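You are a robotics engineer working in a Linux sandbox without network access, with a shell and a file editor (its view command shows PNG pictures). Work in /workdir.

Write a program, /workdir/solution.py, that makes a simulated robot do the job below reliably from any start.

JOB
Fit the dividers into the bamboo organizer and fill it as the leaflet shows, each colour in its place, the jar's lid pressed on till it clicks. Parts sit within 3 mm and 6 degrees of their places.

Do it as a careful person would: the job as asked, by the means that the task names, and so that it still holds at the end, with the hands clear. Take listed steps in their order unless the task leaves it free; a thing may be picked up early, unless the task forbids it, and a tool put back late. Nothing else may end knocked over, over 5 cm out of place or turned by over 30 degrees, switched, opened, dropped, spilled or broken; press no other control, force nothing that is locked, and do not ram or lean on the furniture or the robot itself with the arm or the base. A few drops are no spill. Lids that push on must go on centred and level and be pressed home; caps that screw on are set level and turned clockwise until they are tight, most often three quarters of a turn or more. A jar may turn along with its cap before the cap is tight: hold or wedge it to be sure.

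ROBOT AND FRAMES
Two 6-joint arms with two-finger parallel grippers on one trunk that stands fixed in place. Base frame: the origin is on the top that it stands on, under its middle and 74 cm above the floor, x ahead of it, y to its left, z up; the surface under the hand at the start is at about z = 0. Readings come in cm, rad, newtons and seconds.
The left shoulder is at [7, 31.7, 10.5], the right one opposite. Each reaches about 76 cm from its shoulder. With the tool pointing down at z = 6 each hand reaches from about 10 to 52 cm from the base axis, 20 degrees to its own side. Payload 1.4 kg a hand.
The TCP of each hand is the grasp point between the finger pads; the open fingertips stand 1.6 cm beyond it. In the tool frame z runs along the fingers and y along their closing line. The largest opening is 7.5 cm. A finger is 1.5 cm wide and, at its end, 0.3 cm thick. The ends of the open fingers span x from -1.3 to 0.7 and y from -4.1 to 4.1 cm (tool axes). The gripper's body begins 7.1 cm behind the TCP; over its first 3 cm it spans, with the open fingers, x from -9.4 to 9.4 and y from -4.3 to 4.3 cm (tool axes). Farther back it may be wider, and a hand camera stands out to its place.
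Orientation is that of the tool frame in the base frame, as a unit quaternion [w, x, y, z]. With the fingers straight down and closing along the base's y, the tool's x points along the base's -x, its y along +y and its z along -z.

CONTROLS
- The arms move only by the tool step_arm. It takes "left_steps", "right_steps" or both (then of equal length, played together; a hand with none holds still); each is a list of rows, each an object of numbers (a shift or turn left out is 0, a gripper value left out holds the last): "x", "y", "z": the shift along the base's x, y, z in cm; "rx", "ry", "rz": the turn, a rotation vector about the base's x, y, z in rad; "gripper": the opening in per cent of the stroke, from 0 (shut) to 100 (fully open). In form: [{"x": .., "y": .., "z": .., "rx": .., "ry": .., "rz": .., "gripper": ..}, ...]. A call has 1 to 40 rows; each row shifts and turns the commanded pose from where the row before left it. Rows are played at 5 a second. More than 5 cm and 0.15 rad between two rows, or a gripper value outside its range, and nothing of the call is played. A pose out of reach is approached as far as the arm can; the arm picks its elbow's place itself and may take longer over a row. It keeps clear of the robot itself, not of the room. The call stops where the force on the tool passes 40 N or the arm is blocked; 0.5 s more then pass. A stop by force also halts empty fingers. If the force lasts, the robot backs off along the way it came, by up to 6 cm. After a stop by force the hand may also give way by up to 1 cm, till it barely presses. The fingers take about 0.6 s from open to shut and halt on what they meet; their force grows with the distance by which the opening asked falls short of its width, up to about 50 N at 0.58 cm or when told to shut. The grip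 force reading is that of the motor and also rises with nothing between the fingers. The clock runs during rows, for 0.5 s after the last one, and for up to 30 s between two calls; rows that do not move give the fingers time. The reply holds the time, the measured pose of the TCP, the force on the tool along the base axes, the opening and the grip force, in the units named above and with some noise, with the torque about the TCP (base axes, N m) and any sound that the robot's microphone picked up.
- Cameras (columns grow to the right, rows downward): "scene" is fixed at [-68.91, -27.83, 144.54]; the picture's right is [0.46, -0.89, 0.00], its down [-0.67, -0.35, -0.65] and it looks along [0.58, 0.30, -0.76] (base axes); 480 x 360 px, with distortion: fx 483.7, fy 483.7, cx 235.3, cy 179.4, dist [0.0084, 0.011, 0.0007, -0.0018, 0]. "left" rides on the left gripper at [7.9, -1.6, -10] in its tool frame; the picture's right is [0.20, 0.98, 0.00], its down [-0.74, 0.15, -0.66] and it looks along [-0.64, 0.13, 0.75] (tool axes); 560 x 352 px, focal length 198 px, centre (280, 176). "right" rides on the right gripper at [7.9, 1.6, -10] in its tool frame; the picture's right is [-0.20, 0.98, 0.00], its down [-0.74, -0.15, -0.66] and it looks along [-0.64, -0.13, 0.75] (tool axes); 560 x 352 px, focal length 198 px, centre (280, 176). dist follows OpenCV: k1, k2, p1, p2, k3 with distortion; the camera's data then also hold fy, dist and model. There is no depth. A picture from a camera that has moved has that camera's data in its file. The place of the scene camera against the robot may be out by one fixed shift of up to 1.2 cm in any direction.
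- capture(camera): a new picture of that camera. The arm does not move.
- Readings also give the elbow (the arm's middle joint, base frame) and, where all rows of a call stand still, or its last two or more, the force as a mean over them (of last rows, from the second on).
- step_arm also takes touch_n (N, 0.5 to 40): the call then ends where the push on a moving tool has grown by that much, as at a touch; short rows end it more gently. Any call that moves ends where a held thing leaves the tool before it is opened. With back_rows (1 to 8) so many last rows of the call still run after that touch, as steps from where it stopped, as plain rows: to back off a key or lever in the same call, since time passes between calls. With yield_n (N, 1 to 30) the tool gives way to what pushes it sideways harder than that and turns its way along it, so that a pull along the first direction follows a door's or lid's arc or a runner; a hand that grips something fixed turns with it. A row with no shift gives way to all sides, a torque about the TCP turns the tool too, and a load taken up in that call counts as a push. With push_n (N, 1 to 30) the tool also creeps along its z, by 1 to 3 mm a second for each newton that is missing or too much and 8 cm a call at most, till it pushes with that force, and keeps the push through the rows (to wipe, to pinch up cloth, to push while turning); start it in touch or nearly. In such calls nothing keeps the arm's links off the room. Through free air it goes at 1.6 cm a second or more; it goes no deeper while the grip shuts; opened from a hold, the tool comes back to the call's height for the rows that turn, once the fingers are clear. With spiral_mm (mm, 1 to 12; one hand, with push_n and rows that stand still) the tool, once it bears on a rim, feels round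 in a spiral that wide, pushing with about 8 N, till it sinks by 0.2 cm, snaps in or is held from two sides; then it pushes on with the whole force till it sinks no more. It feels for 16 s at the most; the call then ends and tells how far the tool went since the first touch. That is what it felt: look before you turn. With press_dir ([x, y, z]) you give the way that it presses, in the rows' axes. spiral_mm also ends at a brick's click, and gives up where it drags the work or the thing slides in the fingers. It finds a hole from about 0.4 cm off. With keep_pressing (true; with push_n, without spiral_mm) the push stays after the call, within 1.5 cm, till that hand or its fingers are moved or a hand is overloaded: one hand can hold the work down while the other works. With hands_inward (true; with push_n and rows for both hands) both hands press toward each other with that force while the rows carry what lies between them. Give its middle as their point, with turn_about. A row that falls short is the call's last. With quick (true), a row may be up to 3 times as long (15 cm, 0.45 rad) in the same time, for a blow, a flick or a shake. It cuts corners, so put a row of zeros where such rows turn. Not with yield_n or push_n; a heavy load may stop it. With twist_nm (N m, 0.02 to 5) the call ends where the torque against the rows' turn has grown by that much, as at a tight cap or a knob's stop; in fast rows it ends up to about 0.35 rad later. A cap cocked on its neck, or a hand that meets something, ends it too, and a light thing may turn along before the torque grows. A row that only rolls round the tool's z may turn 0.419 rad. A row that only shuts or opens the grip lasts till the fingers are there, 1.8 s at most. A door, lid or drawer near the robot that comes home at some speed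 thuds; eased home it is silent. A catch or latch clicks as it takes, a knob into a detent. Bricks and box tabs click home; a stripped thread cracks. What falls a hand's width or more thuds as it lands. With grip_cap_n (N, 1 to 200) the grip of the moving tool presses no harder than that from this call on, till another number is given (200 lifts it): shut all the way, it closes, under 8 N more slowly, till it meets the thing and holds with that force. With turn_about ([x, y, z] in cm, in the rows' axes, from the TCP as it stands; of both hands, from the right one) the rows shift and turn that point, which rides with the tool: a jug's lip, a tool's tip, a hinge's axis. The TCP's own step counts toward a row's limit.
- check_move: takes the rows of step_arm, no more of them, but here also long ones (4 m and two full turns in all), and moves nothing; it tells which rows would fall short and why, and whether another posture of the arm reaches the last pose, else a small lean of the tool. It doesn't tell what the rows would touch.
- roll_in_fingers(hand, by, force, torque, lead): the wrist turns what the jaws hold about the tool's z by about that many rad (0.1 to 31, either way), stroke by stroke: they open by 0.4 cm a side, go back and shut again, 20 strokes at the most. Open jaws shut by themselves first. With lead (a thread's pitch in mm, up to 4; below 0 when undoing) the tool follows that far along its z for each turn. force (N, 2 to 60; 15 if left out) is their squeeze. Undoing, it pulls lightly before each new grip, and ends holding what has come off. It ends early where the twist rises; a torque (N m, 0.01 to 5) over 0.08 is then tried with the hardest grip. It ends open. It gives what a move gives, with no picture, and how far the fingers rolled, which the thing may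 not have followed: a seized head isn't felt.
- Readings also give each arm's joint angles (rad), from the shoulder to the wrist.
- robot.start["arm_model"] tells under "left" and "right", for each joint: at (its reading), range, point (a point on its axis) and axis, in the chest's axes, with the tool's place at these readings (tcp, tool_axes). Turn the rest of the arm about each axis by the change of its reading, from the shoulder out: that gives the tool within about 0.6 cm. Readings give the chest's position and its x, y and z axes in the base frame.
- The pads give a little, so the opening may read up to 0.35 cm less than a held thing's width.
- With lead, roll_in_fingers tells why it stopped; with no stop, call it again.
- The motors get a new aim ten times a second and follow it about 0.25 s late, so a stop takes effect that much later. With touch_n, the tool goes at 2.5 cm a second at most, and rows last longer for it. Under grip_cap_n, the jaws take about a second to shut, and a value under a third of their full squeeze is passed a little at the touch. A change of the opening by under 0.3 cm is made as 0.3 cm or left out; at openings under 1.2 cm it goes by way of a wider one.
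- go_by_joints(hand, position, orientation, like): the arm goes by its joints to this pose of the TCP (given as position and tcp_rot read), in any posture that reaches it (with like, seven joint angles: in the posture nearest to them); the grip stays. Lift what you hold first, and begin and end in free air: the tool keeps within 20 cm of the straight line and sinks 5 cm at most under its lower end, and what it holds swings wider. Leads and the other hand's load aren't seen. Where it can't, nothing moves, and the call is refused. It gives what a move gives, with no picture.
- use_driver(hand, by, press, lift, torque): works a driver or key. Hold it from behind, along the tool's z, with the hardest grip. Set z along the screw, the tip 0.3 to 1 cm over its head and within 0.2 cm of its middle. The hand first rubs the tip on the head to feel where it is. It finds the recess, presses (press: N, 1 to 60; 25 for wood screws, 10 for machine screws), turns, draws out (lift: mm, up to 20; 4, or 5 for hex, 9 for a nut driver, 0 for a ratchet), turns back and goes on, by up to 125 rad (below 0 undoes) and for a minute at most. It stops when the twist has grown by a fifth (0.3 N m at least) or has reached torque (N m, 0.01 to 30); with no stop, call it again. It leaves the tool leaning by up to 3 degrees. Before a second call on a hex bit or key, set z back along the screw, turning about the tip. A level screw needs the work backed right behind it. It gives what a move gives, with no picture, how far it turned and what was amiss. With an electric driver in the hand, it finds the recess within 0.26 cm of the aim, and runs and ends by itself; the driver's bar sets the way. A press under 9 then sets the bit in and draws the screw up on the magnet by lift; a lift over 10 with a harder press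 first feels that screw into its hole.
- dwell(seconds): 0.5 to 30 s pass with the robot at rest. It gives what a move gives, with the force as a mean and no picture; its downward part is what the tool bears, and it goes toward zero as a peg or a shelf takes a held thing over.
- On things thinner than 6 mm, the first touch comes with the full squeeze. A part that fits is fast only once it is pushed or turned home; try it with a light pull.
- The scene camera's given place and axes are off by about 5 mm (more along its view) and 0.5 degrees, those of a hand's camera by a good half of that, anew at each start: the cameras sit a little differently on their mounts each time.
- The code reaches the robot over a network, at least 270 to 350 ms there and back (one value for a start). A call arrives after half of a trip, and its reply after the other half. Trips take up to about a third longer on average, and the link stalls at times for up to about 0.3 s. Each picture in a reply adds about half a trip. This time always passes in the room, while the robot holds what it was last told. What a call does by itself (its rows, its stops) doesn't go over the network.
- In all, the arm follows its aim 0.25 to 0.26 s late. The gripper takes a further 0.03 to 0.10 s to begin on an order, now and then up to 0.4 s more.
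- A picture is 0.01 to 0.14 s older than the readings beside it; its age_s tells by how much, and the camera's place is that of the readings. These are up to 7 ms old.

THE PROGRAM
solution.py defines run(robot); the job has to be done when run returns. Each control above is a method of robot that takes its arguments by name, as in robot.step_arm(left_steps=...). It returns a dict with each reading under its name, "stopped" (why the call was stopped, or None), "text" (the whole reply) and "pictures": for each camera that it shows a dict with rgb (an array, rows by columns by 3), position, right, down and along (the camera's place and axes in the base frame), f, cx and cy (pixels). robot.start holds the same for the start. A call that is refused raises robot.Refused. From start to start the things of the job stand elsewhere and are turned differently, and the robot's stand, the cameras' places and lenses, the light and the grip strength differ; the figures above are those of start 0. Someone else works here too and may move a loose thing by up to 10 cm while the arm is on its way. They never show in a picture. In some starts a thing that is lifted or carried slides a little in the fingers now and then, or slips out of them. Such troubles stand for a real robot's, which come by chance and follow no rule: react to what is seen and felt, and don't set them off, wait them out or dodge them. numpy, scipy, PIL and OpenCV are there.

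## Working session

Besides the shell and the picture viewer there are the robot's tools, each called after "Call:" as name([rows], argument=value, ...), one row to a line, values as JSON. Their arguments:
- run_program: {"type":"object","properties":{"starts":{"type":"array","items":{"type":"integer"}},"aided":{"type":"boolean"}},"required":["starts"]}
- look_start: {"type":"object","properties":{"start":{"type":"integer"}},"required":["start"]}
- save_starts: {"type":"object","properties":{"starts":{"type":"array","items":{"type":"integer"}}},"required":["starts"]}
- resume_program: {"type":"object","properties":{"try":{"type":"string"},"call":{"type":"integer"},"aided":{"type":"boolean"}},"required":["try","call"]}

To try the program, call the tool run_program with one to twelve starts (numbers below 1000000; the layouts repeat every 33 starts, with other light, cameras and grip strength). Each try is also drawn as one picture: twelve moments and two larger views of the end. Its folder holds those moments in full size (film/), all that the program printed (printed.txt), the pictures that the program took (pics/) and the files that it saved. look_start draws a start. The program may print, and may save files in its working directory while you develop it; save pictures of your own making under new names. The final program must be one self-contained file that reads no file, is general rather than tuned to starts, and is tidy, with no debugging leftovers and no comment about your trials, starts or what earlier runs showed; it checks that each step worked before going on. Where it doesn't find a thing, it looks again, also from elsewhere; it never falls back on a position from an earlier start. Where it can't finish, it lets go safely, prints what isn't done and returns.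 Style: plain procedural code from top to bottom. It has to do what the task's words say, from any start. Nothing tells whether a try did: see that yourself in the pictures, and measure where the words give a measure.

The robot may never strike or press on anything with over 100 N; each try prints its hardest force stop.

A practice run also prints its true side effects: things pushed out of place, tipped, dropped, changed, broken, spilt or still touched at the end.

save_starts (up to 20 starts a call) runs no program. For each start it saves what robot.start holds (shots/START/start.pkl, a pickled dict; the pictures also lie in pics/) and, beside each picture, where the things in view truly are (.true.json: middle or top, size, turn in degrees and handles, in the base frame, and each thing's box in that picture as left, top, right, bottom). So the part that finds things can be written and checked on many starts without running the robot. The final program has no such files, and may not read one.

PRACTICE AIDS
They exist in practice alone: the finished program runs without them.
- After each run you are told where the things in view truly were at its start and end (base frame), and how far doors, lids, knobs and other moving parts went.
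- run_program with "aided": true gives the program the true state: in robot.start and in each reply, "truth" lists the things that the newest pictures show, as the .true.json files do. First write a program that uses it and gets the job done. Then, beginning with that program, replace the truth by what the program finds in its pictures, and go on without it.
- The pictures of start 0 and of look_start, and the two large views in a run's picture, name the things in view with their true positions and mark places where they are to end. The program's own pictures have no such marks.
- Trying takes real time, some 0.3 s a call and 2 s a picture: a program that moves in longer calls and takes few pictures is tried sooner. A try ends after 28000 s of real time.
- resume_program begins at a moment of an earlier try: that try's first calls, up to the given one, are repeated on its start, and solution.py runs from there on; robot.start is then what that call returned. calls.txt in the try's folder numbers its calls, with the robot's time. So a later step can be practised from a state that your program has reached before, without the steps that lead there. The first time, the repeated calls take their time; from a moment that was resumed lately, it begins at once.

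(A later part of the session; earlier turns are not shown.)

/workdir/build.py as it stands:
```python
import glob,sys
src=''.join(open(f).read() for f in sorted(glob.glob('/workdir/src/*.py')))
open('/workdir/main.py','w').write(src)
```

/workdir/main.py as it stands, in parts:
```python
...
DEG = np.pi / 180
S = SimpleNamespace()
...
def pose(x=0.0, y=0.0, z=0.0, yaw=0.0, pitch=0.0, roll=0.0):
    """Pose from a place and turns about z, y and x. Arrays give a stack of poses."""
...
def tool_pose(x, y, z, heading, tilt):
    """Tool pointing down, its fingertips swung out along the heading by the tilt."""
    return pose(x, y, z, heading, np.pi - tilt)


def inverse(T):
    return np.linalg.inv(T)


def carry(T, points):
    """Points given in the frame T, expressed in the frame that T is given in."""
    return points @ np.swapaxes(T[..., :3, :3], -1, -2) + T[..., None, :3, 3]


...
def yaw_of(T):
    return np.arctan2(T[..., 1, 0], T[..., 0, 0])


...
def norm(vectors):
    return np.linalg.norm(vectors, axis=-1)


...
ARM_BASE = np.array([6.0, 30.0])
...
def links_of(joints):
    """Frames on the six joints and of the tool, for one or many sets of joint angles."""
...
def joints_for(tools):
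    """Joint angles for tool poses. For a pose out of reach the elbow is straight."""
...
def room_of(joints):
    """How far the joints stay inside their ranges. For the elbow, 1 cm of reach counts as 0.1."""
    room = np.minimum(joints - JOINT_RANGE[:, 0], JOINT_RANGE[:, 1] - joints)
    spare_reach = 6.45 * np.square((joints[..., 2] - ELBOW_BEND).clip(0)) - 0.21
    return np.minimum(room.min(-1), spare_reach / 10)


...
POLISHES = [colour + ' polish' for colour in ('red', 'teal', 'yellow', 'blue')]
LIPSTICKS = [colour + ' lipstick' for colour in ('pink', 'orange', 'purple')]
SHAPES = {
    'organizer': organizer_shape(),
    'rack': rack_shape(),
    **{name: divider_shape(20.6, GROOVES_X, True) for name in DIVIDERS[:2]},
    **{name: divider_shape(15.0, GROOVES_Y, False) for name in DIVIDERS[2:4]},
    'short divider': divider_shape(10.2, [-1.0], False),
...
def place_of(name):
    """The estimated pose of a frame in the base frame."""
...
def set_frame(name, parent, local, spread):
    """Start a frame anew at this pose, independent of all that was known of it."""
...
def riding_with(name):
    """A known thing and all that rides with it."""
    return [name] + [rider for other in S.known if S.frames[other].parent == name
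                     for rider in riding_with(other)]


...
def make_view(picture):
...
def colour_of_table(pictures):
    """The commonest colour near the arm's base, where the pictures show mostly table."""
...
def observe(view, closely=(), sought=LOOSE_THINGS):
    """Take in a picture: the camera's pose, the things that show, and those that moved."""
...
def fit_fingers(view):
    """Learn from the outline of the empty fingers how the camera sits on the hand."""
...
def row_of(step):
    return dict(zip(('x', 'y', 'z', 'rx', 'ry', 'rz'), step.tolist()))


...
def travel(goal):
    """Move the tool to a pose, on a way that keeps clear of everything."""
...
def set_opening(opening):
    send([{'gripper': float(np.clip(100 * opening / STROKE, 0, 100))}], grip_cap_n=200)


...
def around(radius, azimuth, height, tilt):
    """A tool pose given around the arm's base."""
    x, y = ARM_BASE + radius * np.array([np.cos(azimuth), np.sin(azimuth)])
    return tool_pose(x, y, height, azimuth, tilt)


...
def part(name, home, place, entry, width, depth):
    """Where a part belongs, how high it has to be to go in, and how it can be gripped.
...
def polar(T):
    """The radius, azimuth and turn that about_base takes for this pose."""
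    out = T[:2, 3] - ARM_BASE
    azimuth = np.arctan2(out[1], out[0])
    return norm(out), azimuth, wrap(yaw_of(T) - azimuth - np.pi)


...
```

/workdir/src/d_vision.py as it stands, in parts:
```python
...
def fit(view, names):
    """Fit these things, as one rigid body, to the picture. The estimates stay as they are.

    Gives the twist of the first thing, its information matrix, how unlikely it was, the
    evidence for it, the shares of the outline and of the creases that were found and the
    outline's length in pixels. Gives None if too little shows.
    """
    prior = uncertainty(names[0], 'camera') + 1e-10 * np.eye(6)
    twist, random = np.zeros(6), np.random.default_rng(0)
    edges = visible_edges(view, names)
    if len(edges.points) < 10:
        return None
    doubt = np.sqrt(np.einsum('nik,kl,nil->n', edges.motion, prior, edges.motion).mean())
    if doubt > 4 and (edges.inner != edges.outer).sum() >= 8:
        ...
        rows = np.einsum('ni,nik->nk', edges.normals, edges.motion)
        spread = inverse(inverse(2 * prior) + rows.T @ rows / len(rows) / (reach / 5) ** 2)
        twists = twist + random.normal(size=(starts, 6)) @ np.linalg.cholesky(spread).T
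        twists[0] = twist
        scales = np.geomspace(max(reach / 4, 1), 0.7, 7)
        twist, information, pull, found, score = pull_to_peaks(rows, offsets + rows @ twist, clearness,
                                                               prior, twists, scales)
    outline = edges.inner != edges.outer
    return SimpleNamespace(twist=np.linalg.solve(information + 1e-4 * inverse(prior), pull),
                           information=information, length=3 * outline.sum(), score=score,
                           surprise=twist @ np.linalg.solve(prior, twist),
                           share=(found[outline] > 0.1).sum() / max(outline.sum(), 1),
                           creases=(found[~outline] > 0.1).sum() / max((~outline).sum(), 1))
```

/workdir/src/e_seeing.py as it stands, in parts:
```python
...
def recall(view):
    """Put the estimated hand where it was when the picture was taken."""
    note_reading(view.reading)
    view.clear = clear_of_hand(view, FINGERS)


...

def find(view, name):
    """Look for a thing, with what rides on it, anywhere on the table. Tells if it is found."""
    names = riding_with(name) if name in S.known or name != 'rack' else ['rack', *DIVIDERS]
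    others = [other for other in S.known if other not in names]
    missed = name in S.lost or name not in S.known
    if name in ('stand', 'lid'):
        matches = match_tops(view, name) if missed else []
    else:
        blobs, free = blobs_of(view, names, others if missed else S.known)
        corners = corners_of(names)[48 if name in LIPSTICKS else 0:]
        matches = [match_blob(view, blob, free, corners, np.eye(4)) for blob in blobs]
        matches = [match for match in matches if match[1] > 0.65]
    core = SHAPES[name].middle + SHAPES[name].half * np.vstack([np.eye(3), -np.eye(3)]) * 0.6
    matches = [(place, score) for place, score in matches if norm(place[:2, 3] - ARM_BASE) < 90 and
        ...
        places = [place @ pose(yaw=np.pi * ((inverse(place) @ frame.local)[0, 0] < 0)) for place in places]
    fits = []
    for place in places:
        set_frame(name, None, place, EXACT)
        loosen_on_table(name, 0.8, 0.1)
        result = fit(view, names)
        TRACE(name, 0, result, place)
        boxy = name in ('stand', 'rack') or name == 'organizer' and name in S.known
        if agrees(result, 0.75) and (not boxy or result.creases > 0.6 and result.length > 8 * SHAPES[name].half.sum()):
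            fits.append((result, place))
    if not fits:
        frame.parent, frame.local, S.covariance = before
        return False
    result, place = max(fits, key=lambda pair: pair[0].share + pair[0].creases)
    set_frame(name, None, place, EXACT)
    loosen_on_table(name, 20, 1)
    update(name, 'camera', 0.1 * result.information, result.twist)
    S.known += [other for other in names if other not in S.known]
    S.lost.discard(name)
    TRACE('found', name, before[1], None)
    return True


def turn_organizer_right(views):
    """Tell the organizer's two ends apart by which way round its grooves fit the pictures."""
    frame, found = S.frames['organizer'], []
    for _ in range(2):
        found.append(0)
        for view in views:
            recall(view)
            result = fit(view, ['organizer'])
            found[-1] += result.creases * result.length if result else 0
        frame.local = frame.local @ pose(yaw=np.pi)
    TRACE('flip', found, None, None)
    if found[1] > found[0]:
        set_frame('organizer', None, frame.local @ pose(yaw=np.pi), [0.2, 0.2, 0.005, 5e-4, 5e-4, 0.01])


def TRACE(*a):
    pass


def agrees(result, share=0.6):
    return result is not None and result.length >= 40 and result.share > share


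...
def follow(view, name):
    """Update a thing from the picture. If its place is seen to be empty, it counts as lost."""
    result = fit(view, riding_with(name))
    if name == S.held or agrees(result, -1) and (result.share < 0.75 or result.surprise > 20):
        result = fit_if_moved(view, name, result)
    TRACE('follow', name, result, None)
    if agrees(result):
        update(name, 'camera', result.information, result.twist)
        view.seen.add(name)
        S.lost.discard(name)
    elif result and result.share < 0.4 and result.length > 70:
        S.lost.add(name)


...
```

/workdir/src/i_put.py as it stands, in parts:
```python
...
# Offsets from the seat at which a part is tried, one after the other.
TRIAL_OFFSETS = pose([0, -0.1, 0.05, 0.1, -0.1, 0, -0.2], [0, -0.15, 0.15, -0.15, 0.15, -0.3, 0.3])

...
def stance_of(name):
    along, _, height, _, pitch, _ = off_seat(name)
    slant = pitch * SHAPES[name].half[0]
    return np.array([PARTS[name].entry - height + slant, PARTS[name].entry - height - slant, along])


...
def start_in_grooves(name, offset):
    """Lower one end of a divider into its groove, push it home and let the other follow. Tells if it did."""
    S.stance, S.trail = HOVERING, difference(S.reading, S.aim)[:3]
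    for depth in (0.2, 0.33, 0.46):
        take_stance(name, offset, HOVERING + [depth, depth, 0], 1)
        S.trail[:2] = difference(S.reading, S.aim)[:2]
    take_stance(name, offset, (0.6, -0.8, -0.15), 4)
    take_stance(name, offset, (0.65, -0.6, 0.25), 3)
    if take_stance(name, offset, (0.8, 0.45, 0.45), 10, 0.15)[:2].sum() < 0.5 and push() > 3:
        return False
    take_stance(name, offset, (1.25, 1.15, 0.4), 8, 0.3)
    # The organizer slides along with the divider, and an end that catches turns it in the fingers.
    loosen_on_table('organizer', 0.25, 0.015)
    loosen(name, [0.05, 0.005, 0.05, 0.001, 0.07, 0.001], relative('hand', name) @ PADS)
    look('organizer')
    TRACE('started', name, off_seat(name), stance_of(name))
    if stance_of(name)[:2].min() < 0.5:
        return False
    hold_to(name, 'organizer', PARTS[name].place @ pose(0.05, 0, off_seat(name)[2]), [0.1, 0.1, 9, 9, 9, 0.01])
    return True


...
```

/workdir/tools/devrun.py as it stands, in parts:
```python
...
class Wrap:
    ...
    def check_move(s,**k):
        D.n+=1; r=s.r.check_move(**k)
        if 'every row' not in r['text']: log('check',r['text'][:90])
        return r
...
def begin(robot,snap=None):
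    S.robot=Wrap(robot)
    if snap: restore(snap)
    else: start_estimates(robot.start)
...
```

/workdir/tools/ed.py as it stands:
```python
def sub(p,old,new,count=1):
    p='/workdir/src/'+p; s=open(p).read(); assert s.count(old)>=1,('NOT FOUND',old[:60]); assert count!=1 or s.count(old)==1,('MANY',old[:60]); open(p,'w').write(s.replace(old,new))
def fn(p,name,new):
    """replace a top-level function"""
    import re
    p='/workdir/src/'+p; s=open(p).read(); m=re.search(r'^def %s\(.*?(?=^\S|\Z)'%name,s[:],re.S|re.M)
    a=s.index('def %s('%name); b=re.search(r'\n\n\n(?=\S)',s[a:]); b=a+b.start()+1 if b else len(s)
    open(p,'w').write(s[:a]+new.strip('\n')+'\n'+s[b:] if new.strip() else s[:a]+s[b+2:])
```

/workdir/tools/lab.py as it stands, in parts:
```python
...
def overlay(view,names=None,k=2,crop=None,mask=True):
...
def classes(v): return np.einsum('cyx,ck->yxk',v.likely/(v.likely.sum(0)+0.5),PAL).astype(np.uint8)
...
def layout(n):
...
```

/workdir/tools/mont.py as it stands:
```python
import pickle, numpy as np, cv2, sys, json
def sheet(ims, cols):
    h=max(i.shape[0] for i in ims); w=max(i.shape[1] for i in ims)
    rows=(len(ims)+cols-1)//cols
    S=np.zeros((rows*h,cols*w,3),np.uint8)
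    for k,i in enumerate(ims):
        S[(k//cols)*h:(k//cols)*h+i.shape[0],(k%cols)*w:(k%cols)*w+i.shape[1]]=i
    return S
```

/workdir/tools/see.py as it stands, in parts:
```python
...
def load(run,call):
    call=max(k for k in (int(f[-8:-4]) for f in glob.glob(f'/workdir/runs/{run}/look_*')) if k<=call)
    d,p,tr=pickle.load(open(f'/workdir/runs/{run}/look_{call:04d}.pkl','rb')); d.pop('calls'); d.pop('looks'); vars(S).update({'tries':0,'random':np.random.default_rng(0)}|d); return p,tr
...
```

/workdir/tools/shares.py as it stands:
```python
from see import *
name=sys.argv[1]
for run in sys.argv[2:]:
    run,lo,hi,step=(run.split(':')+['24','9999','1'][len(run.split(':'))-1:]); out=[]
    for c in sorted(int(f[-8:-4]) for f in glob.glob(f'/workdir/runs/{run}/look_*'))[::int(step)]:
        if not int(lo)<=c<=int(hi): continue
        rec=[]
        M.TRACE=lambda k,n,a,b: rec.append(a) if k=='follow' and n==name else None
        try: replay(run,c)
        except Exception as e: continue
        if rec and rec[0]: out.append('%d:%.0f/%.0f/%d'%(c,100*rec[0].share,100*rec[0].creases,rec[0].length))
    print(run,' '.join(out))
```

View /workdir/v/a.png

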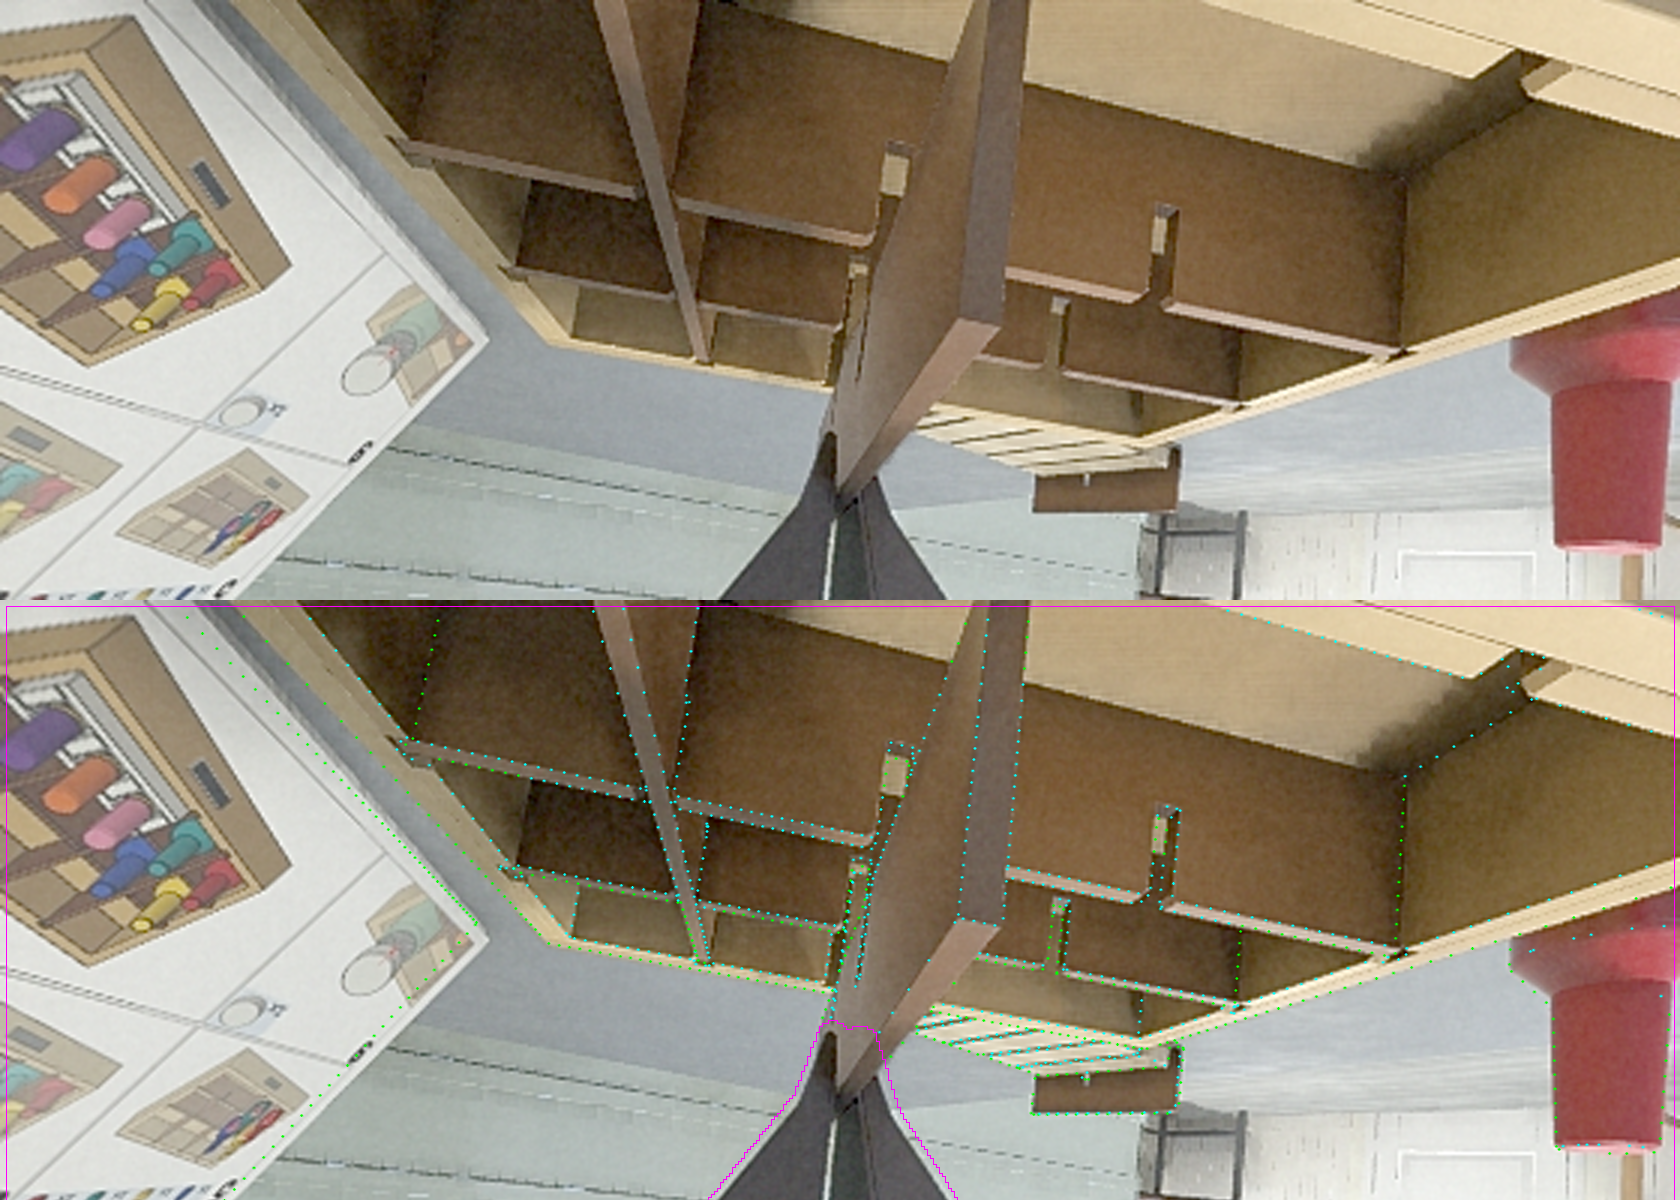

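```bash
cd /workdir/tools; export OMP_NUM_THREADS=1 OPENBLAS_NUM_THREADS=1; cat lab.py | head -60; cat > resurvey.py <<'EOF'
"""resurvey.py RUN... : replay the first nine pictures, organizer finding only"""
from see import *
import det
def pics(run,n): return [pickle.load(open(f,'rb'))[1:] for f in sorted(glob.glob(f'/workdir/runs/{run}/look_*'))[:n]]
if __name__=='__main__':
  for run in sys.argv[1:]:
    load(run,2); P=pics(run,11); S.table_colour=colour_of_table([p for p,_ in P[:9]])
    views=[make_view(P[k][0]) for k in (2,8,1,0,3,4,5,7,6)]
    for v in views[:3]: fit_fingers(v)
    ims=[]
    for v in views[:5]: observe(v,sought=['organizer']); ims+=[overlay(v,k=1),classes(v)]
    print(run,place_of('organizer')[:2,3],yaw_of(place_of('organizer'))/DEG,[(t['centre'],t['yaw']) for t in P[1][1] or [] if 'organizer' in t['name']])
    cv2.imwrite('/workdir/v/a.png',sheet(ims[:6],2))
EOF
TR=organizer python3 resurvey.py 021_start41
```

```text
import sys,pickle,copy,time; sys.path.insert(0,'/workdir'); sys.path.insert(0,'/workdir/tools')
import main as M
from main import *
from mont import sheet
np.set_printoptions(precision=2,suppress=True,linewidth=170)
def truth_things(tr):
    """name -> pose from a truth list"""
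    out={}; ds=[]
    for t in tr:
        n=t['name']; c=t['centre'] if 'centre' in t else None
        if c is None: continue
        T=pose(c[0],c[1],t['foot_top_z'][0],t['yaw']*DEG)
        if 'divider' in n: ds.append((n,T)); continue
        n={'bamboo organizer':'organizer','lipstick stand':'stand','cotton swab jar':'jar','jar lid':'lid'}.get(n,n.replace('nail ',''))
        if n in SHAPES and n!='leaflet': out[n]=T
    if len(ds)==5:
        c=np.mean([T[:3,3] for n,T in ds],0); R=pose(c[0],c[1],0,yaw_of(ds[0][1])); out['rack']=R
        for n,T in ds:
            y=(inverse(R)@T)[1,3]; out[min(SLOTS,key=lambda k:abs(SLOTS[k]-y))]=T
    return out
def load7(n):
    L=pickle.load(open(f'/workdir/runs/007_start{n}/log.pkl','rb')); T={}
    for l in [L[0]['start']]+L[1:]:
        for k,v in truth_things(l['truth']).items(): T.setdefault(k,v)
    return L[0]['start'],L[1:-1],T
def overlay(view,names=None,k=2,crop=None,mask=True):
    im=cv2.resize(view.rgb[...,::-1].astype(np.uint8),None,fx=k,fy=k,interpolation=cv2.INTER_CUBIC)
    for n in names or S.known:
        e=visible_edges(view,[n])
        for p,a,b in zip(e.pixels,e.inner,e.outer):
            q=((p+0.5)*k-0.5); cv2.circle(im,(int(q[0]*16),int(q[1]*16)),12,(0,255,0) if a!=b else (255,255,0),-1,cv2.LINE_AA,4)
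    if mask:
        c=cv2.resize(view.clear,None,fx=k,fy=k,interpolation=cv2.INTER_NEAREST); im[cv2.morphologyEx(c,cv2.MORPH_GRADIENT,np.ones((2,2)))>0]=(255,0,255)
    if crop: im=im[crop[1]*k:crop[3]*k,crop[0]*k:crop[2]*k]
    return im
def table_colour0(L):
    px=np.vstack([l['pic']['rgb'][:130:4,::4].reshape(-1,3) for l in L]).astype(float)
    c=np.median(px,0)
    for tol in (0.3,0.15,0.08,0.05):
        f=np.log((px+6)/(c+6)); m=(np.abs(f[:,0]-f[:,1])<tol)&(np.abs(f[:,2]-f[:,1])<tol)&(np.abs(f[:,1])<0.5)
        c=np.median(px[m],0)
    return c
def setview(l):
    note_reply(l['r']); v=make_view(l['pic']); v.clear=clear_of_hand(v,FINGERS); note_reading(v.reading); return v
PAL=np.array([(90,90,90),(255,255,255),(0,0,0),(230,180,90),(250,240,190),(120,50,20),(255,0,0),(0,200,200),(255,255,0),(0,0,255),(255,130,200),(255,120,0),(150,0,200),(0,220,0)],float)[:,::-1]
def classes(v): return np.einsum('cyx,ck->yxk',v.likely/(v.likely.sum(0)+0.5),PAL).astype(np.uint8)
def debug_fit(v,names):
    ims=[]; orig=M.edge_peaks
    def eo(view,e,reach):
        o,c=orig(view,e,reach); im=view.rgb[...,::-1].astype(np.uint8).copy()
        for p,n,a,b in zip(e.pixels,e.normals,o[0],c[0]):
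            if b>0.02: cv2.line(im,tuple((p*16).astype(int)),tuple(((p+n*a)*16).astype(int)),(0,int(255*min(1,2*b)),int(255*(1-min(1,2*b)))),1,cv2.LINE_AA,4)
            cv2.circle(im,tuple(p.round().astype(int)),0,(255,0,0),-1)
        cv2.putText(im,str(reach),(5,20),0,0.6,(0,0,255),2); ims.append(im[:260]); return o,c
    M.edge_peaks=eo; r=fit(v,names); M.edge_peaks=orig
    cv2.imwrite('/workdir/v/a.png',sheet([classes(v)[:260]]+ims,3)); return r
LEAF={0:(55.8,7.7,-35),1:(56.7,5.4,-31),2:(48.6,-13.9,-104),3:(54.7,-13.3,-93),4:(57.4,-11.3,-98),5:(55,-20,-84),6:(57.4,6.9,-52),7:(46.5,3.1,-53),8:(57.8,-15.4,-81),9:(61.6,18.8,-61),10:(61.6,-6.5,-95),11:(59.1,19.6,-42),12:(46.8,12.6,-40),13:(46.2,3.9,-41),14:(44.7,-10.2,-97),15:(44.9,4.8,-50),16:(54.2,-12.6,-103),17:(63,18.8,-52),18:(62.1,18.3,-40),19:(52.2,-15.1,-80),20:(51.4,9.2,-43),21:(60.1,23.5,-44),22:(45,-19,-69),23:(56.5,7.9,-59),24:(58.2,9.8,-27),25:(60.5,9.8,-63),26:(52.6,12.1,-33),27:(56.8,9,-55),28:(48.9,10.6,-45),29:(58.2,19.1,-34),30:(53.6,10.9,-49),31:(50.7,5.9,-53),32:(58.7,12.5,-49)}
def layout(n):
    import glob,json
    tr=[]
    organizer 0.00 0.86 0.83 66 [53.63  2.27] -76
    organizer 0.00 0.77 0.68 66 [ 55.7  -25.18] 31
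021_start41 [53.22  1.46] -75.26774533758876 [([50.4, 4.0, 2.3], -164.0)]
```

View /workdir/v/a.png

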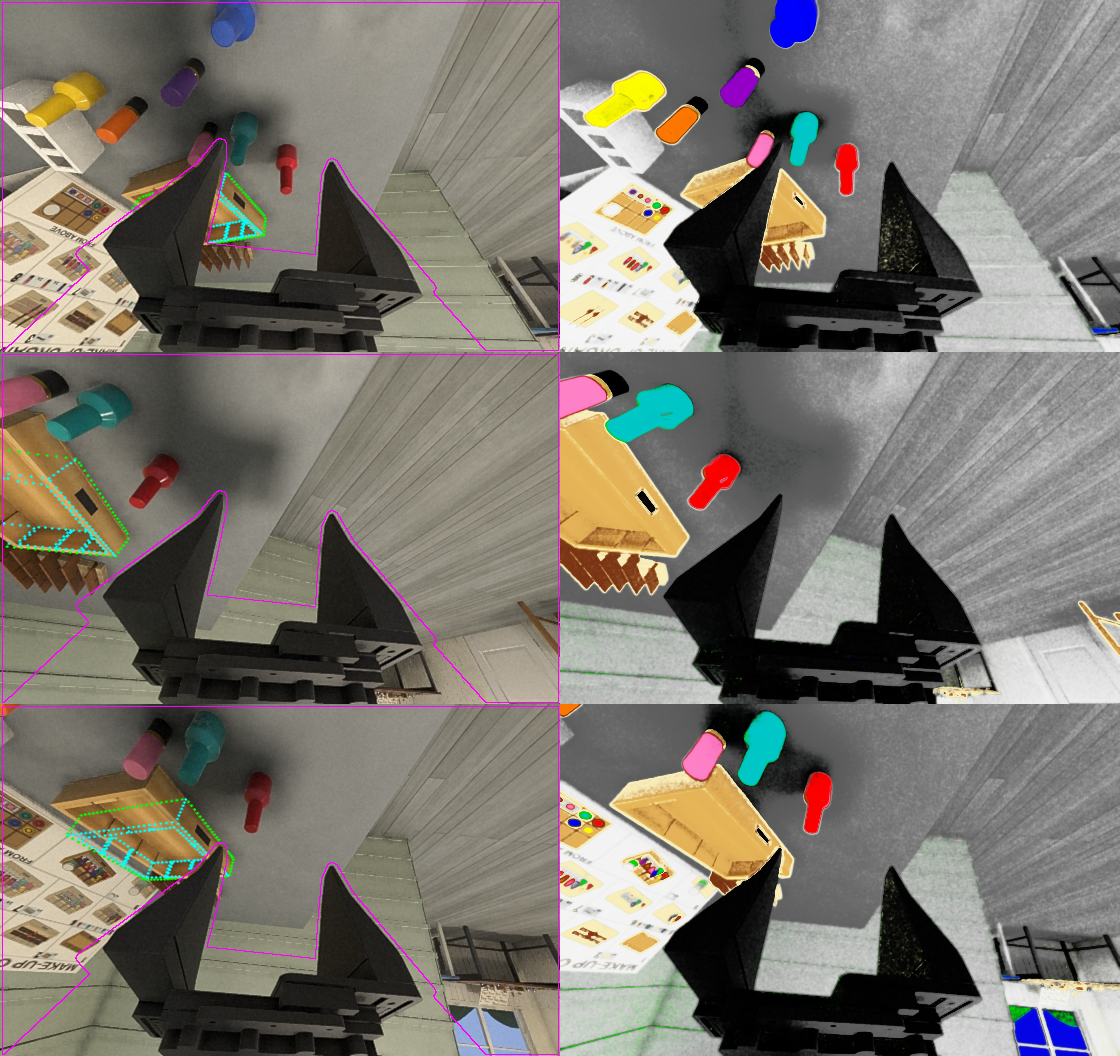

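```bash
cd /workdir; export OMP_NUM_THREADS=1 OPENBLAS_NUM_THREADS=1; cat > /tmp/e.py <<'EOF'
import sys; sys.path.insert(0,'/workdir/tools')
from ed import *
sub('i_put.py','(1.25, 1.15, 0.4)','(1.3, 1.35, 0.4)')
sub('i_put.py','stance_of(name)[:2].min() < 0.5','stance_of(name)[:2].min() < 0.36')
sub('i_put.py','TRIAL_OFFSETS = pose([0, -0.1, 0.05, 0.1, -0.1, 0, -0.2], [0, -0.15, 0.15, -0.15, 0.15, -0.3, 0.3])',
 'TRIAL_OFFSETS = pose([0, -0.08, 0, -0.08, 0.08, 0.08, -0.15, -0.15], [0, 0.1, -0.12, 0, 0.2, -0.2, 0.3, -0.3])')
sub('e_seeing.py','''def find(view, name):
    """Look for a thing, with what rides on it, anywhere on the table. Tells if it is found."""''',
'''def find(view, name, bar=0.0):
    """Look anywhere on the table for a fit of a thing, with its riders, over the bar. Tells if there is one."""''')
sub('e_seeing.py',"missed = name in S.lost or name not in S.known\n","missed = bar or name in S.lost or name not in S.known\n")
sub('e_seeing.py',"""        if agrees(result, 0.75) and (not boxy or result.creases > 0.6 and result.length > 8 * SHAPES[name].half.sum()):
""","""        if agrees(result, 0.75) and result.quality > bar and (
                not boxy or result.creases > 0.6 and result.length > 8 * SHAPES[name].half.sum()):
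""")
sub('e_seeing.py',"pair[0].share + pair[0].creases","pair[0].quality")
sub('e_seeing.py',"""    TRACE('follow', name, result, None)
""","""    # A box that has slid along its walls still fits in part.
    doubtful = name in ('organizer', 'rack') and result and result.length > 150 and result.quality < 1.5
    if doubtful and find(view, name, result.quality + 0.15):
        result = fit(view, riding_with(name))
    TRACE('follow', name, result, None)
""")
sub('d_vision.py',"""    return SimpleNamespace(twist=np.linalg.solve(information + 1e-4 * inverse(prior), pull),
                           information=information, length=3 * outline.sum(), score=score,
                           surprise=twist @ np.linalg.solve(prior, twist),
                           share=(found[outline] > 0.1).sum() / max(outline.sum(), 1),
                           creases=(found[~outline] > 0.1).sum() / max((~outline).sum(), 1))""",
"""    share, creases = ((found[kind] > 0.1).sum() / max(kind.sum(), 1) for kind in (outline, ~outline))
    return SimpleNamespace(twist=np.linalg.solve(information + 1e-4 * inverse(prior), pull),
                           information=information, length=3 * outline.sum(), score=score,
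                           surprise=twist @ np.linalg.solve(prior, twist),
                           share=share, creases=creases, quality=share + creases)""")
sub('d_vision.py',"""the shares of the outline and of the creases that were found and the
    outline's length in pixels.""","""the shares of the outline and of the creases that were found, their
    sum and the outline's length in pixels.""")
fn('e_seeing.py','turn_organizer_right','''
def turn_organizer_right(views, margin=1.0):
    """Tell the organizer's ends apart by which way round its grooves fit the pictures. Tells if it was wrong."""
    frame, found = S.frames['organizer'], []
    for _ in range(2):
        found.append(0)
        for view in views:
            recall(view)
            result = fit(view, ['organizer'])
            found[-1] += result.creases * result.length if result else 0
        frame.local = frame.local @ pose(yaw=np.pi)
    TRACE('flip', found, None, None)
    wrong = found[1] > margin * found[0]
    if wrong:
        set_frame('organizer', None, frame.local @ pose(yaw=np.pi), [0.2, 0.2, 0.005, 5e-4, 5e-4, 0.01])
    return wrong
''')
EOF
python3 /tmp/e.py; python3 build.py; cd tools; TR=organizer python3 resurvey.py 021_start41;  python3 shares.py organizer 021_start53:24:72:1 021_start41:20:40:1
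```

```text
    organizer 0.00 0.86 0.83 66 [53.63  2.27] -76
    organizer 0.00 0.77 0.68 66 [ 55.7  -25.18] 31
021_start41 [53.22  1.46] -75.26774533758876 [([50.4, 4.0, 2.3], -164.0)]
021_start53 24:98/93/426 27:99/97/498 29:100/97/459 30:100/96/459 33:100/94/231 38:100/97/459 67:89/97/327 69:84/75/333 71:83/71/333
021_start41 20:98/92/357 22:100/92/399 24:97/73/420 28:68/69/189 31:97/71/393 33:96/70/390 36:88/76/387 38:86/75/435
```

```bash
cd /workdir; grep -n "" runs/021_start61/log.txt | tail -42 | cut -c1-220; grep -n -i "reach\|meet" runs/021_start61/calls.txt | head -10 | cut -c1-500
```

```text
220: 404 check left hand would fall short: row 2, 3, 4, 5, 6, 7, 8, 9, 10 (row 2: the arm would meet the 
221: 405 check left hand would fall short: row 9, 10 (row 9: the arm would meet the robot's body; short b
222: 406 check left hand would fall short: row 10 (row 10: the arm would meet the robot's body; short by 
223: 407 check left hand would fall short: row 1, 2, 3, 4, 5, 6, 7, 8, 9, 10, 11, 12 (row 1: the arm woul
224: 408 check left hand would fall short: row 1, 2, 3, 4, 5, 6, 7, 8, 9, 10, 11, 12 (row 1: the arm woul
225: 409 check left hand would fall short: row 10 (row 10: the arm would meet the robot's body; short by 
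226: 409 TROUBLE teal polish there is no grip for the teal polish at ['pick_up', 'choose_grip', 'cheapest_grip']
227: 412 check left hand would fall short: row 1, 2, 3, 4, 5, 6, 7, 8, 9, 10, 11, 12 (row 1: the arm woul
228: 413 check left hand would fall short: row 3, 4, 5, 6, 7, 8, 9, 10 (row 3: the arm would meet the rob
229: 414 check left hand would fall short: row 9, 10 (row 9: the arm would meet the robot's body; short b
230: 415 check left hand would fall short: row 2, 3, 4, 5, 6, 7, 8, 9, 10 (row 2: the arm would meet the 
231: 416 check left hand would fall short: row 10 (row 10: the arm would meet the robot's body; short by 
232: 417 check left hand would fall short: row 5, 6, 9, 10 (row 5: the arm would meet the robot's body; s
233: 418 check left hand would fall short: row 10 (row 10: the arm would meet the robot's body; short by 
234: 419 check left hand would fall short: row 1, 2, 3, 4, 5, 6, 7, 8, 9, 10, 11, 12 (row 1: the arm woul
235: 420 check left hand would fall short: row 1, 2, 3, 4, 5, 6, 7, 8, 9, 10, 11, 12 (row 1: the arm woul
236: 421 check left hand would fall short: row 1, 2, 3, 4, 5, 6, 7, 8, 9, 10, 11, 12 (row 1: the arm woul
237: 422 check left hand would fall short: row 9, 10 (row 9: the arm would meet the robot's body; short b
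238: 423 check left hand would fall short: row 1, 2, 3, 4, 5, 6, 7, 8, 9, 10, 11, 12 (row 1: the arm woul
239: 424 check left hand would fall short: row 10 (row 10: the arm would meet the robot's body; short by 
240: 425 check left hand would fall short: row 10 (row 10: the arm would meet the robot's body; short by 
241: 426 check left hand would fall short: row 1, 2, 3, 4, 5, 6, 7, 8, 9, 10, 11, 12 (row 1: the arm woul
242: 426 way organizer 0.0 r35 az-12 h-14 -> r35 az-12 h-14
243: 427 check left hand would fall short: row 3, 4, 5, 6, 7, 8, 9, 10 (row 3: the arm would meet the rob
244: 428 check left hand would fall short: row 1, 2, 3, 4, 5, 6, 7, 8, 9, 10, 11, 12 (row 1: the arm woul
245: 429 check left hand would fall short: row 10 (row 10: the arm would meet the robot's body; short by 
246: 430 check left hand would fall short: row 1, 2, 3, 4, 5, 6, 7, 8, 9, 10, 11, 12 (row 1: the arm woul
247: 431 check left hand would fall short: row 9, 10 (row 9: the arm would meet the robot's body; short b
248: 432 check left hand would fall short: row 1, 2, 3, 4, 5, 6, 7, 8, 9, 10 (row 1: the arm would meet t
249: 433 check left hand would fall short: row 2, 3, 4, 5, 6, 7, 8, 9, 10 (row 2: the arm would meet the 
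250: 434 check left hand would fall short: row 10 (row 10: the arm would meet the robot's body; short by 
251: 435 check left hand would fall short: row 1, 2, 3, 4, 5, 6, 7, 8, 9, 10, 11, 12 (row 1: the arm woul
252: 436 check left hand would fall short: row 9, 10 (row 9: the arm would meet the robot's body; short b
253: 437 check left hand would fall short: row 2, 3, 4, 5, 6, 7, 8, 9, 10 (row 2: the arm would meet the 
254: 438 check left hand would fall short: row 1, 2, 3, 4, 5, 6, 7, 8, 9, 10, 11, 12 (row 1: the arm woul
255: 439 check left hand would fall short: row 10 (row 10: the arm would meet the robot's body; short by 
256: 440 check left hand would fall short: row 10 (row 10: the arm would meet the robot's body; short by 
257: 441 check left hand would fall short: row 10 (row 10: the arm would meet the robot's body; short by 
258: 441 TROUBLE teal polish there is no grip for the teal polish at ['pick_up', 'choose_grip', 'cheapest_grip']
259: 443 TROUBLE run there is no free way at ['travel', 'way_to']
260: 443 SNAP end
261: 443 time 1433.810310602188
```

```bash
cd /workdir; grep -n "" runs/021_start61/log.txt | grep -v "lower\|press" | sed -n '/red polish True/,$p' | head -30 | cut -c1-220; sed -n 368,392p runs/021_start61/calls.txt | cut -c1-300; grep -l "would meet" runs/*/log.txt | xargs grep -c "would meet"
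```

```text
153: 333 RESULT red polish True
154: 333 SNAP red_polish
155: 334 check left hand would fall short: row 10 (row 10: the arm would meet the robot's body; short by 
156: 335 check left hand would fall short: row 8, 9, 10, 11, 12 (row 8: the arm would meet the robot's bo
157: 336 check left hand would fall short: row 9, 10, 11, 12 (row 9: the arm would meet the robot's body;
158: 337 check left hand would fall short: row 10 (row 10: the arm would meet the robot's body; short by 
159: 338 check left hand would fall short: row 8, 9, 10, 11, 12 (row 8: the arm would meet the robot's bo
160: 339 check left hand would fall short: row 10 (row 10: the arm would meet the robot's body; short by 
161: 340 grip teal polish cost 2.9 [ 0.09 -0.05  6.62] tilt 0
162: 345 TROUBLE teal polish the arm stopped: out of reach at ['pick_up', 'grasp', 'close_on', 'slide', 'play', 'send']
163: 348 check left hand would fall short: row 1, 2, 3, 4, 5, 6, 7, 8, 9, 10, 11, 12 (row 1: the arm woul
164: 349 check left hand would fall short: row 9, 10 (row 9: the arm would meet the robot's body; short b
165: 350 check left hand would fall short: row 2, 3, 4, 5, 6, 7, 8, 9, 10 (row 2: the arm would meet the 
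166: 351 check left hand would fall short: row 1, 2, 3, 4, 5, 6, 7, 8, 9, 10, 11, 12 (row 1: the arm woul
167: 352 check left hand would fall short: row 2, 3, 4, 5, 6, 7, 8, 9, 10 (row 2: the arm would meet the 
168: 353 check left hand would fall short: row 10 (row 10: the arm would meet the robot's body; short by 
169: 354 check left hand would fall short: row 9, 10 (row 9: the arm would meet the robot's body; short b
170: 355 check left hand would fall short: row 9, 10 (row 9: the arm would meet the robot's body; short b
171: 356 check left hand would fall short: row 1, 2, 3, 4, 5, 6, 7, 8, 9, 10, 11, 12 (row 1: the arm woul
172: 357 check left hand would fall short: row 10 (row 10: the arm would meet the robot's body; short by 
173: 358 check left hand would fall short: row 1, 2, 3, 4, 5, 6, 7, 8, 9, 10, 11, 12 (row 1: the arm woul
174: 359 check left hand would fall short: row 1, 2, 3, 4, 5, 6, 7, 8, 9, 10, 11, 12 (row 1: the arm woul
175: 360 check left hand would fall short: row 10 (row 10: the arm would meet the robot's body; short by 
176: 361 check left hand would fall short: row 1, 2, 3, 4, 5, 6, 7, 8, 9, 10, 11, 12 (row 1: the arm woul
177: 362 check left hand would fall short: row 1, 2, 3, 4, 5, 6, 7, 8, 9, 10, 11, 12 (row 1: the arm woul
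178: 362 way organizer 0.0 r35 az-12 h-14 -> r35 az-12 h-14
179: 363 check left hand would fall short: row 1, 2, 3, 4, 5, 6, 7, 8, 9, 10, 11, 12 (row 1: the arm woul
180: 364 check left hand would fall short: row 1, 2, 3, 4, 5, 6, 7, 8, 9, 10 (row 1: the arm would meet t
181: 365 check left hand would fall short: row 9, 10 (row 9: the arm would meet the robot's body; short b
182: 366 check left hand would fall short: row 3, 4, 5, 6, 7, 8, 9, 10 (row 3: the arm would meet the rob
368 734.9 s check_move
369 735.5 s check_move
370 736.0 s check_move
371 736.5 s check_move
372 737.1 s check_move
373 737.6 s check_move
374 738.2 s check_move
375 738.7 s check_move
376 739.2 s check_move
377 739.7 s check_move
378 741.3 s step_arm
379 741.8 s capture
380 742.8 s check_move
381 743.4 s check_move
382 743.9 s check_move
383 744.4 s check_move
384 744.9 s check_move
385 745.5 s check_move
386 746.0 s check_move
387 746.5 s check_move
388 747.1 s check_move
389 747.6 s check_move
390 748.1 s check_move
391 748.8 s check_move
392 749.3 s check_move
63
```

```bash
cd /workdir/tools; export OMP_NUM_THREADS=1; cat > /tmp/n.py <<'EOF'
import sys; sys.path.insert(0,'/workdir/tools')
from lab import *
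rows=[]
for n in range(33):
    T=layout(n)[1]
    for k,v in T.items():
        if k in POLISHES+LIPSTICKS+['jar','lid','stand']:
            r,az,_=polar(v); rows.append((r,az/DEG,v[0,3],v[1,3],n,k))
rows.sort()
for r in rows[:40]: print('r%.1f az%.0f (%.1f,%.1f) L%d %s'%r)
print('near trunk')
for r in sorted(rows,key=lambda r:np.hypot(r[2],r[3]))[:15]: print('r%.1f az%.0f (%.1f,%.1f) L%d %s'%r)
print('far')
for r in rows[-12:]: print('r%.1f az%.0f (%.1f,%.1f) L%d %s'%r)
EOF
python3 /tmp/n.py
```

```text
r8.2 az-42 (12.1,24.5) L23 yellow polish
r9.9 az-55 (11.7,21.9) L28 teal polish
r10.1 az-27 (15.0,25.5) L25 teal polish
r10.5 az-29 (15.2,24.9) L20 yellow polish
r10.6 az-48 (13.0,22.1) L12 yellow polish
r11.1 az-21 (16.4,26.1) L1 teal polish
r11.5 az-57 (12.2,20.3) L11 teal polish
r11.6 az-29 (16.1,24.3) L27 teal polish
r11.8 az-60 (11.9,19.8) L20 teal polish
r12.1 az-52 (13.5,20.5) L17 teal polish
r12.6 az-9 (18.4,28.0) L15 teal polish
r12.6 az-34 (16.4,22.9) L31 teal polish
r12.7 az-51 (14.0,20.2) L29 teal polish
r12.7 az-37 (16.2,22.4) L24 teal polish
r13.1 az-82 (7.8,17.0) L18 yellow polish
r13.3 az-85 (7.1,16.7) L27 blue polish
r13.4 az-40 (16.2,21.3) L13 teal polish
r13.5 az-23 (18.4,24.7) L12 red polish
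r13.7 az-24 (18.6,24.5) L26 teal polish
r13.8 az-51 (14.7,19.3) L30 teal polish
r14.0 az-35 (17.4,21.9) L23 red polish
r14.4 az-64 (12.3,17.1) L22 blue polish
r14.4 az-41 (16.8,20.5) L0 teal polish
r14.5 az-84 (7.5,15.6) L26 yellow polish
r14.6 az-26 (19.1,23.6) L28 red polish
r14.6 az-89 (6.2,15.4) L9 yellow polish
r15.1 az-18 (20.3,25.3) L17 red polish
r15.2 az-42 (17.3,19.9) L32 teal polish
r15.3 az-80 (8.7,14.9) L32 yellow polish
r15.4 az-63 (13.0,16.3) L31 yellow polish
r15.8 az-39 (18.3,20.1) L25 yellow polish
r15.8 az-91 (5.7,14.2) L0 blue polish
r15.9 az1 (21.9,30.2) L6 red polish
r16.0 az-63 (13.3,15.8) L4 blue polish
r16.1 az-23 (20.8,23.7) L18 red polish
r16.1 az-56 (14.9,16.6) L21 teal polish
r16.1 az-81 (8.5,14.1) L6 yellow polish
r16.1 az-66 (12.6,15.3) L15 yellow polish
r16.2 az5 (22.1,31.5) L24 red polish
r16.4 az-68 (12.2,14.8) L13 purple lipstick
near trunk
r22.4 az-96 (3.7,7.7) L30 blue polish
r21.6 az-103 (1.3,8.9) L17 blue polish
r29.3 az-84 (9.2,0.9) L31 blue polish
r21.1 az-96 (3.8,9.0) L32 blue polish
r27.8 az-83 (9.5,2.4) L18 blue polish
r20.1 az-96 (4.0,10.0) L6 blue polish
r26.3 az-81 (10.2,4.0) L23 blue polish
r26.9 az-80 (10.9,3.5) L8 jar
r25.8 az-80 (10.5,4.6) L29 blue polish
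r21.2 az-86 (7.6,8.9) L4 jar
r18.8 az-100 (2.6,11.5) L21 blue polish
r24.3 az-80 (10.3,6.1) L24 blue polish
r26.6 az-78 (11.4,4.0) L12 blue polish
r33.2 az-79 (12.3,-2.6) L15 jar
r22.2 az-80 (9.8,8.1) L28 blue polish
far
r45.9 az-59 (29.8,-9.3) L17 lid
r46.0 az-62 (27.9,-10.5) L25 lid
r46.1 az-69 (22.4,-13.1) L3 lid
r46.2 az-57 (31.3,-8.7) L24 lid
r47.1 az-59 (30.3,-10.4) L21 lid
r47.2 az-63 (27.6,-12.0) L23 lid
r47.5 az-55 (33.5,-8.7) L30 lid
r48.2 az-60 (30.0,-11.8) L29 lid
r48.6 az-73 (20.6,-16.4) L16 lid
r50.1 az-45 (41.6,-5.2) L2 orange lipstick
r50.3 az-54 (35.2,-10.9) L9 lid
r55.9 az-43 (47.2,-7.8) L22 pink lipstick
```

```bash
cd /workdir; cat > solution.py <<'EOF'
import sys,re; sys.path.insert(0,'/workdir/tools')
from devrun import *
def run(robot):
    begin(robot); rng=np.random.default_rng(1); set_opening(3.5)
    travel(around(24,-30*DEG,16,0.1)); out=[]
    lo=np.array([-1,2,4,-2.0,-.8]); hi=np.array([20,34,14,2.0,.8])
    def T(s):
        o=s[:2]-ARM_BASE; return tool_pose(*s[:3],np.arctan2(o[1],o[0])+s[3],s[4])
    def ok(s): return (s>=lo).all() and (s<=hi).all() and room_of(joints_for(T(s)))>0.04 and norm(s[:2]-ARM_BASE)>6
    for k in range(900):
        while True:
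            s=rng.uniform(lo,hi)
            if ok(s): break
        aims=list(links_of(np.linspace(joints_for(S.aim),joints_for(T(s)),7))[-1])
        for _ in range(400):
            t=s+rng.normal(size=5)*[2,2,1.5,.15,.12]
            if ok(t): s=t; aims.append(T(s))
            if len(aims)>=32: break
        try: text=robot.check_move(left_steps=[row_of(d) for d in map(difference,aims,aims[1:])])['text']
        except robot.Refused as e: continue
        out.append((np.array(aims[1:]),text))
    pickle.dump(out,open('probe.pkl','wb')); print(len(out),out[0][1],out[1][1])
EOF
```

```text
(no output)
```

Call:
run_program(starts=[0], aided=true)

```text
start 0: the program ran to its end; ended at 300 s after 902 calls; force stops 0; side effects: none; picture: runs/026_start0/film.png
truly, at the start (base frame, cm): bamboo organizer middle [37.6, 23.8, 2.3], turned -140.0 degrees; long divider middle [54.5, 43.6, 2.5], turned -116.0 degrees; long divider middle [51.4, 45.1, 2.5], turned -116.0 degrees; cross divider middle [48.4, 46.6, 2.5], turned -116.0 degrees; cross divider middle [45.3, 48.2, 2.5], turned -116.0 degrees; short divider middle [42.3, 49.7, 2.5], turned -116.0 degrees; red nail polish middle [23.8, 16.1, 4.0], turned -125.0 degrees; teal nail polish middle [16.8, 20.5, 4.0], turned -149.0 degrees; yellow nail polish middle [16.3, 12.1, 4.0], turned -99.0 degrees; blue nail polish middle [5.7, 14.2, 4.0], turned -109.0 degrees; lipstick stand middle [34.3, -2.1, 2.7], turned -130.0 degrees; pink lipstick middle [30.7, 9.7, 3.6], turned -105.0 degrees; orange lipstick middle [33.2, 4.3, 3.6], turned -163.0 degrees; purple lipstick middle [24.0, 9.4, 3.6], turned -108.0 degrees; cotton swab jar middle [14.4, -2.9, 3.5], turned -101.0 degrees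; jar lid middle [25.6, -10.8, 0.7], turned -157.0 degrees
truly, at the end (base frame, cm): bamboo organizer middle [37.6, 23.8, 2.3], turned -140.0 degrees; long divider middle [54.5, 43.6, 2.5], turned -116.0 degrees; long divider middle [51.4, 45.1, 2.5], turned -116.0 degrees; cross divider middle [48.4, 46.6, 2.5], turned -116.0 degrees; cross divider middle [45.3, 48.2, 2.5], turned -116.0 degrees; short divider middle [42.3, 49.7, 2.5], turned -116.0 degrees; red nail polish middle [23.8, 16.1, 4.0], turned -125.0 degrees; teal nail polish middle [16.8, 20.5, 4.0], turned -149.0 degrees; yellow nail polish middle [16.3, 12.1, 4.0], turned -99.0 degrees; blue nail polish middle [5.7, 14.2, 4.0], turned -109.0 degrees; lipstick stand middle [34.3, -2.1, 2.7], turned -130.0 degrees; pink lipstick middle [30.7, 9.7, 3.6], turned -105.0 degrees; orange lipstick middle [33.2, 4.3, 3.6], turned -163.0 degrees; purple lipstick middle [24.0, 9.4, 3.6], turned -108.0 degrees; cotton swab jar middle [14.4, -2.9, 3.5], turned -101.0 degrees; jar lid middle [25.6, -10.8, 0.7], turned -157.0 degrees
900 every row is in reach left hand would fall short: row 11, 12 (row 11: the arm would meet the robot's body; short by 3.2 cm and 0.175 rad; another posture of the arm reaches the last pose)
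```

```bash
cd /workdir/tools; export OMP_NUM_THREADS=1; cat > body.py <<'EOF'
from lab import *
import re,collections
out=pickle.load(open('/workdir/runs/026_start0/probe.pkl','rb')); Ts=[];Y=[];first=[]; why=collections.Counter()
for A,t in out:
    bad=[int(x)-1 for x in re.findall(r'\d+',t.split('(')[0])] if 'short' in t else []
    if bad: why[re.sub(r'[\d.]+','',t.split(': ',2)[2].split(';')[0])]+=1
    y=np.zeros(len(A),bool); y[bad]=1
    if bad and 'body' not in t: continue
    Ts.append(A[4:]); Y.append(y[4:]); first.append(np.r_[False,y[:-1]][4:])
Ts=np.vstack(Ts); Y=np.hstack(Y); after=np.hstack(first)
if __name__=='__main__':
    print(why,len(Y),Y.mean())
    def plot(P,name,ax=(0,1)):
        im=np.full((520,520,3),255,np.uint8)
        for p,y in zip(P,Y):
            cv2.circle(im,(int(260+8*(p[ax[0]]-(6,18,15)[ax[0]])),int(260-8*(p[ax[1]]-(6,18,15)[ax[1]]))),1,(0,0,255) if y else (0,160,0),-1)
        for c in ((0,0,10.5),(6,30,10.5)): cv2.circle(im,(int(260+8*(c[ax[0]]-(6,18,15)[ax[0]])),int(260-8*(c[ax[1]]-(6,18,15)[ax[1]]))),5,(255,0,0),-1)
        cv2.putText(im,name,(5,15),0,.5,(0,0,0)); return im
    ims=[]
    for n,p in (('tcp',(0,0,0)),('body',(0,0,-10)),('cam',(8,-1.6,-10)),('-x',(-8,0,-9))):
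        P=carry(Ts,np.array([p],float))[:,0]; ims.append(plot(P,n))
    cv2.imwrite('/workdir/v/a.png',sheet(ims,2))
EOF
python3 body.py
```

```text
Counter({"the arm would meet the robot's body": 718}) 24297 0.34794419064081983
```

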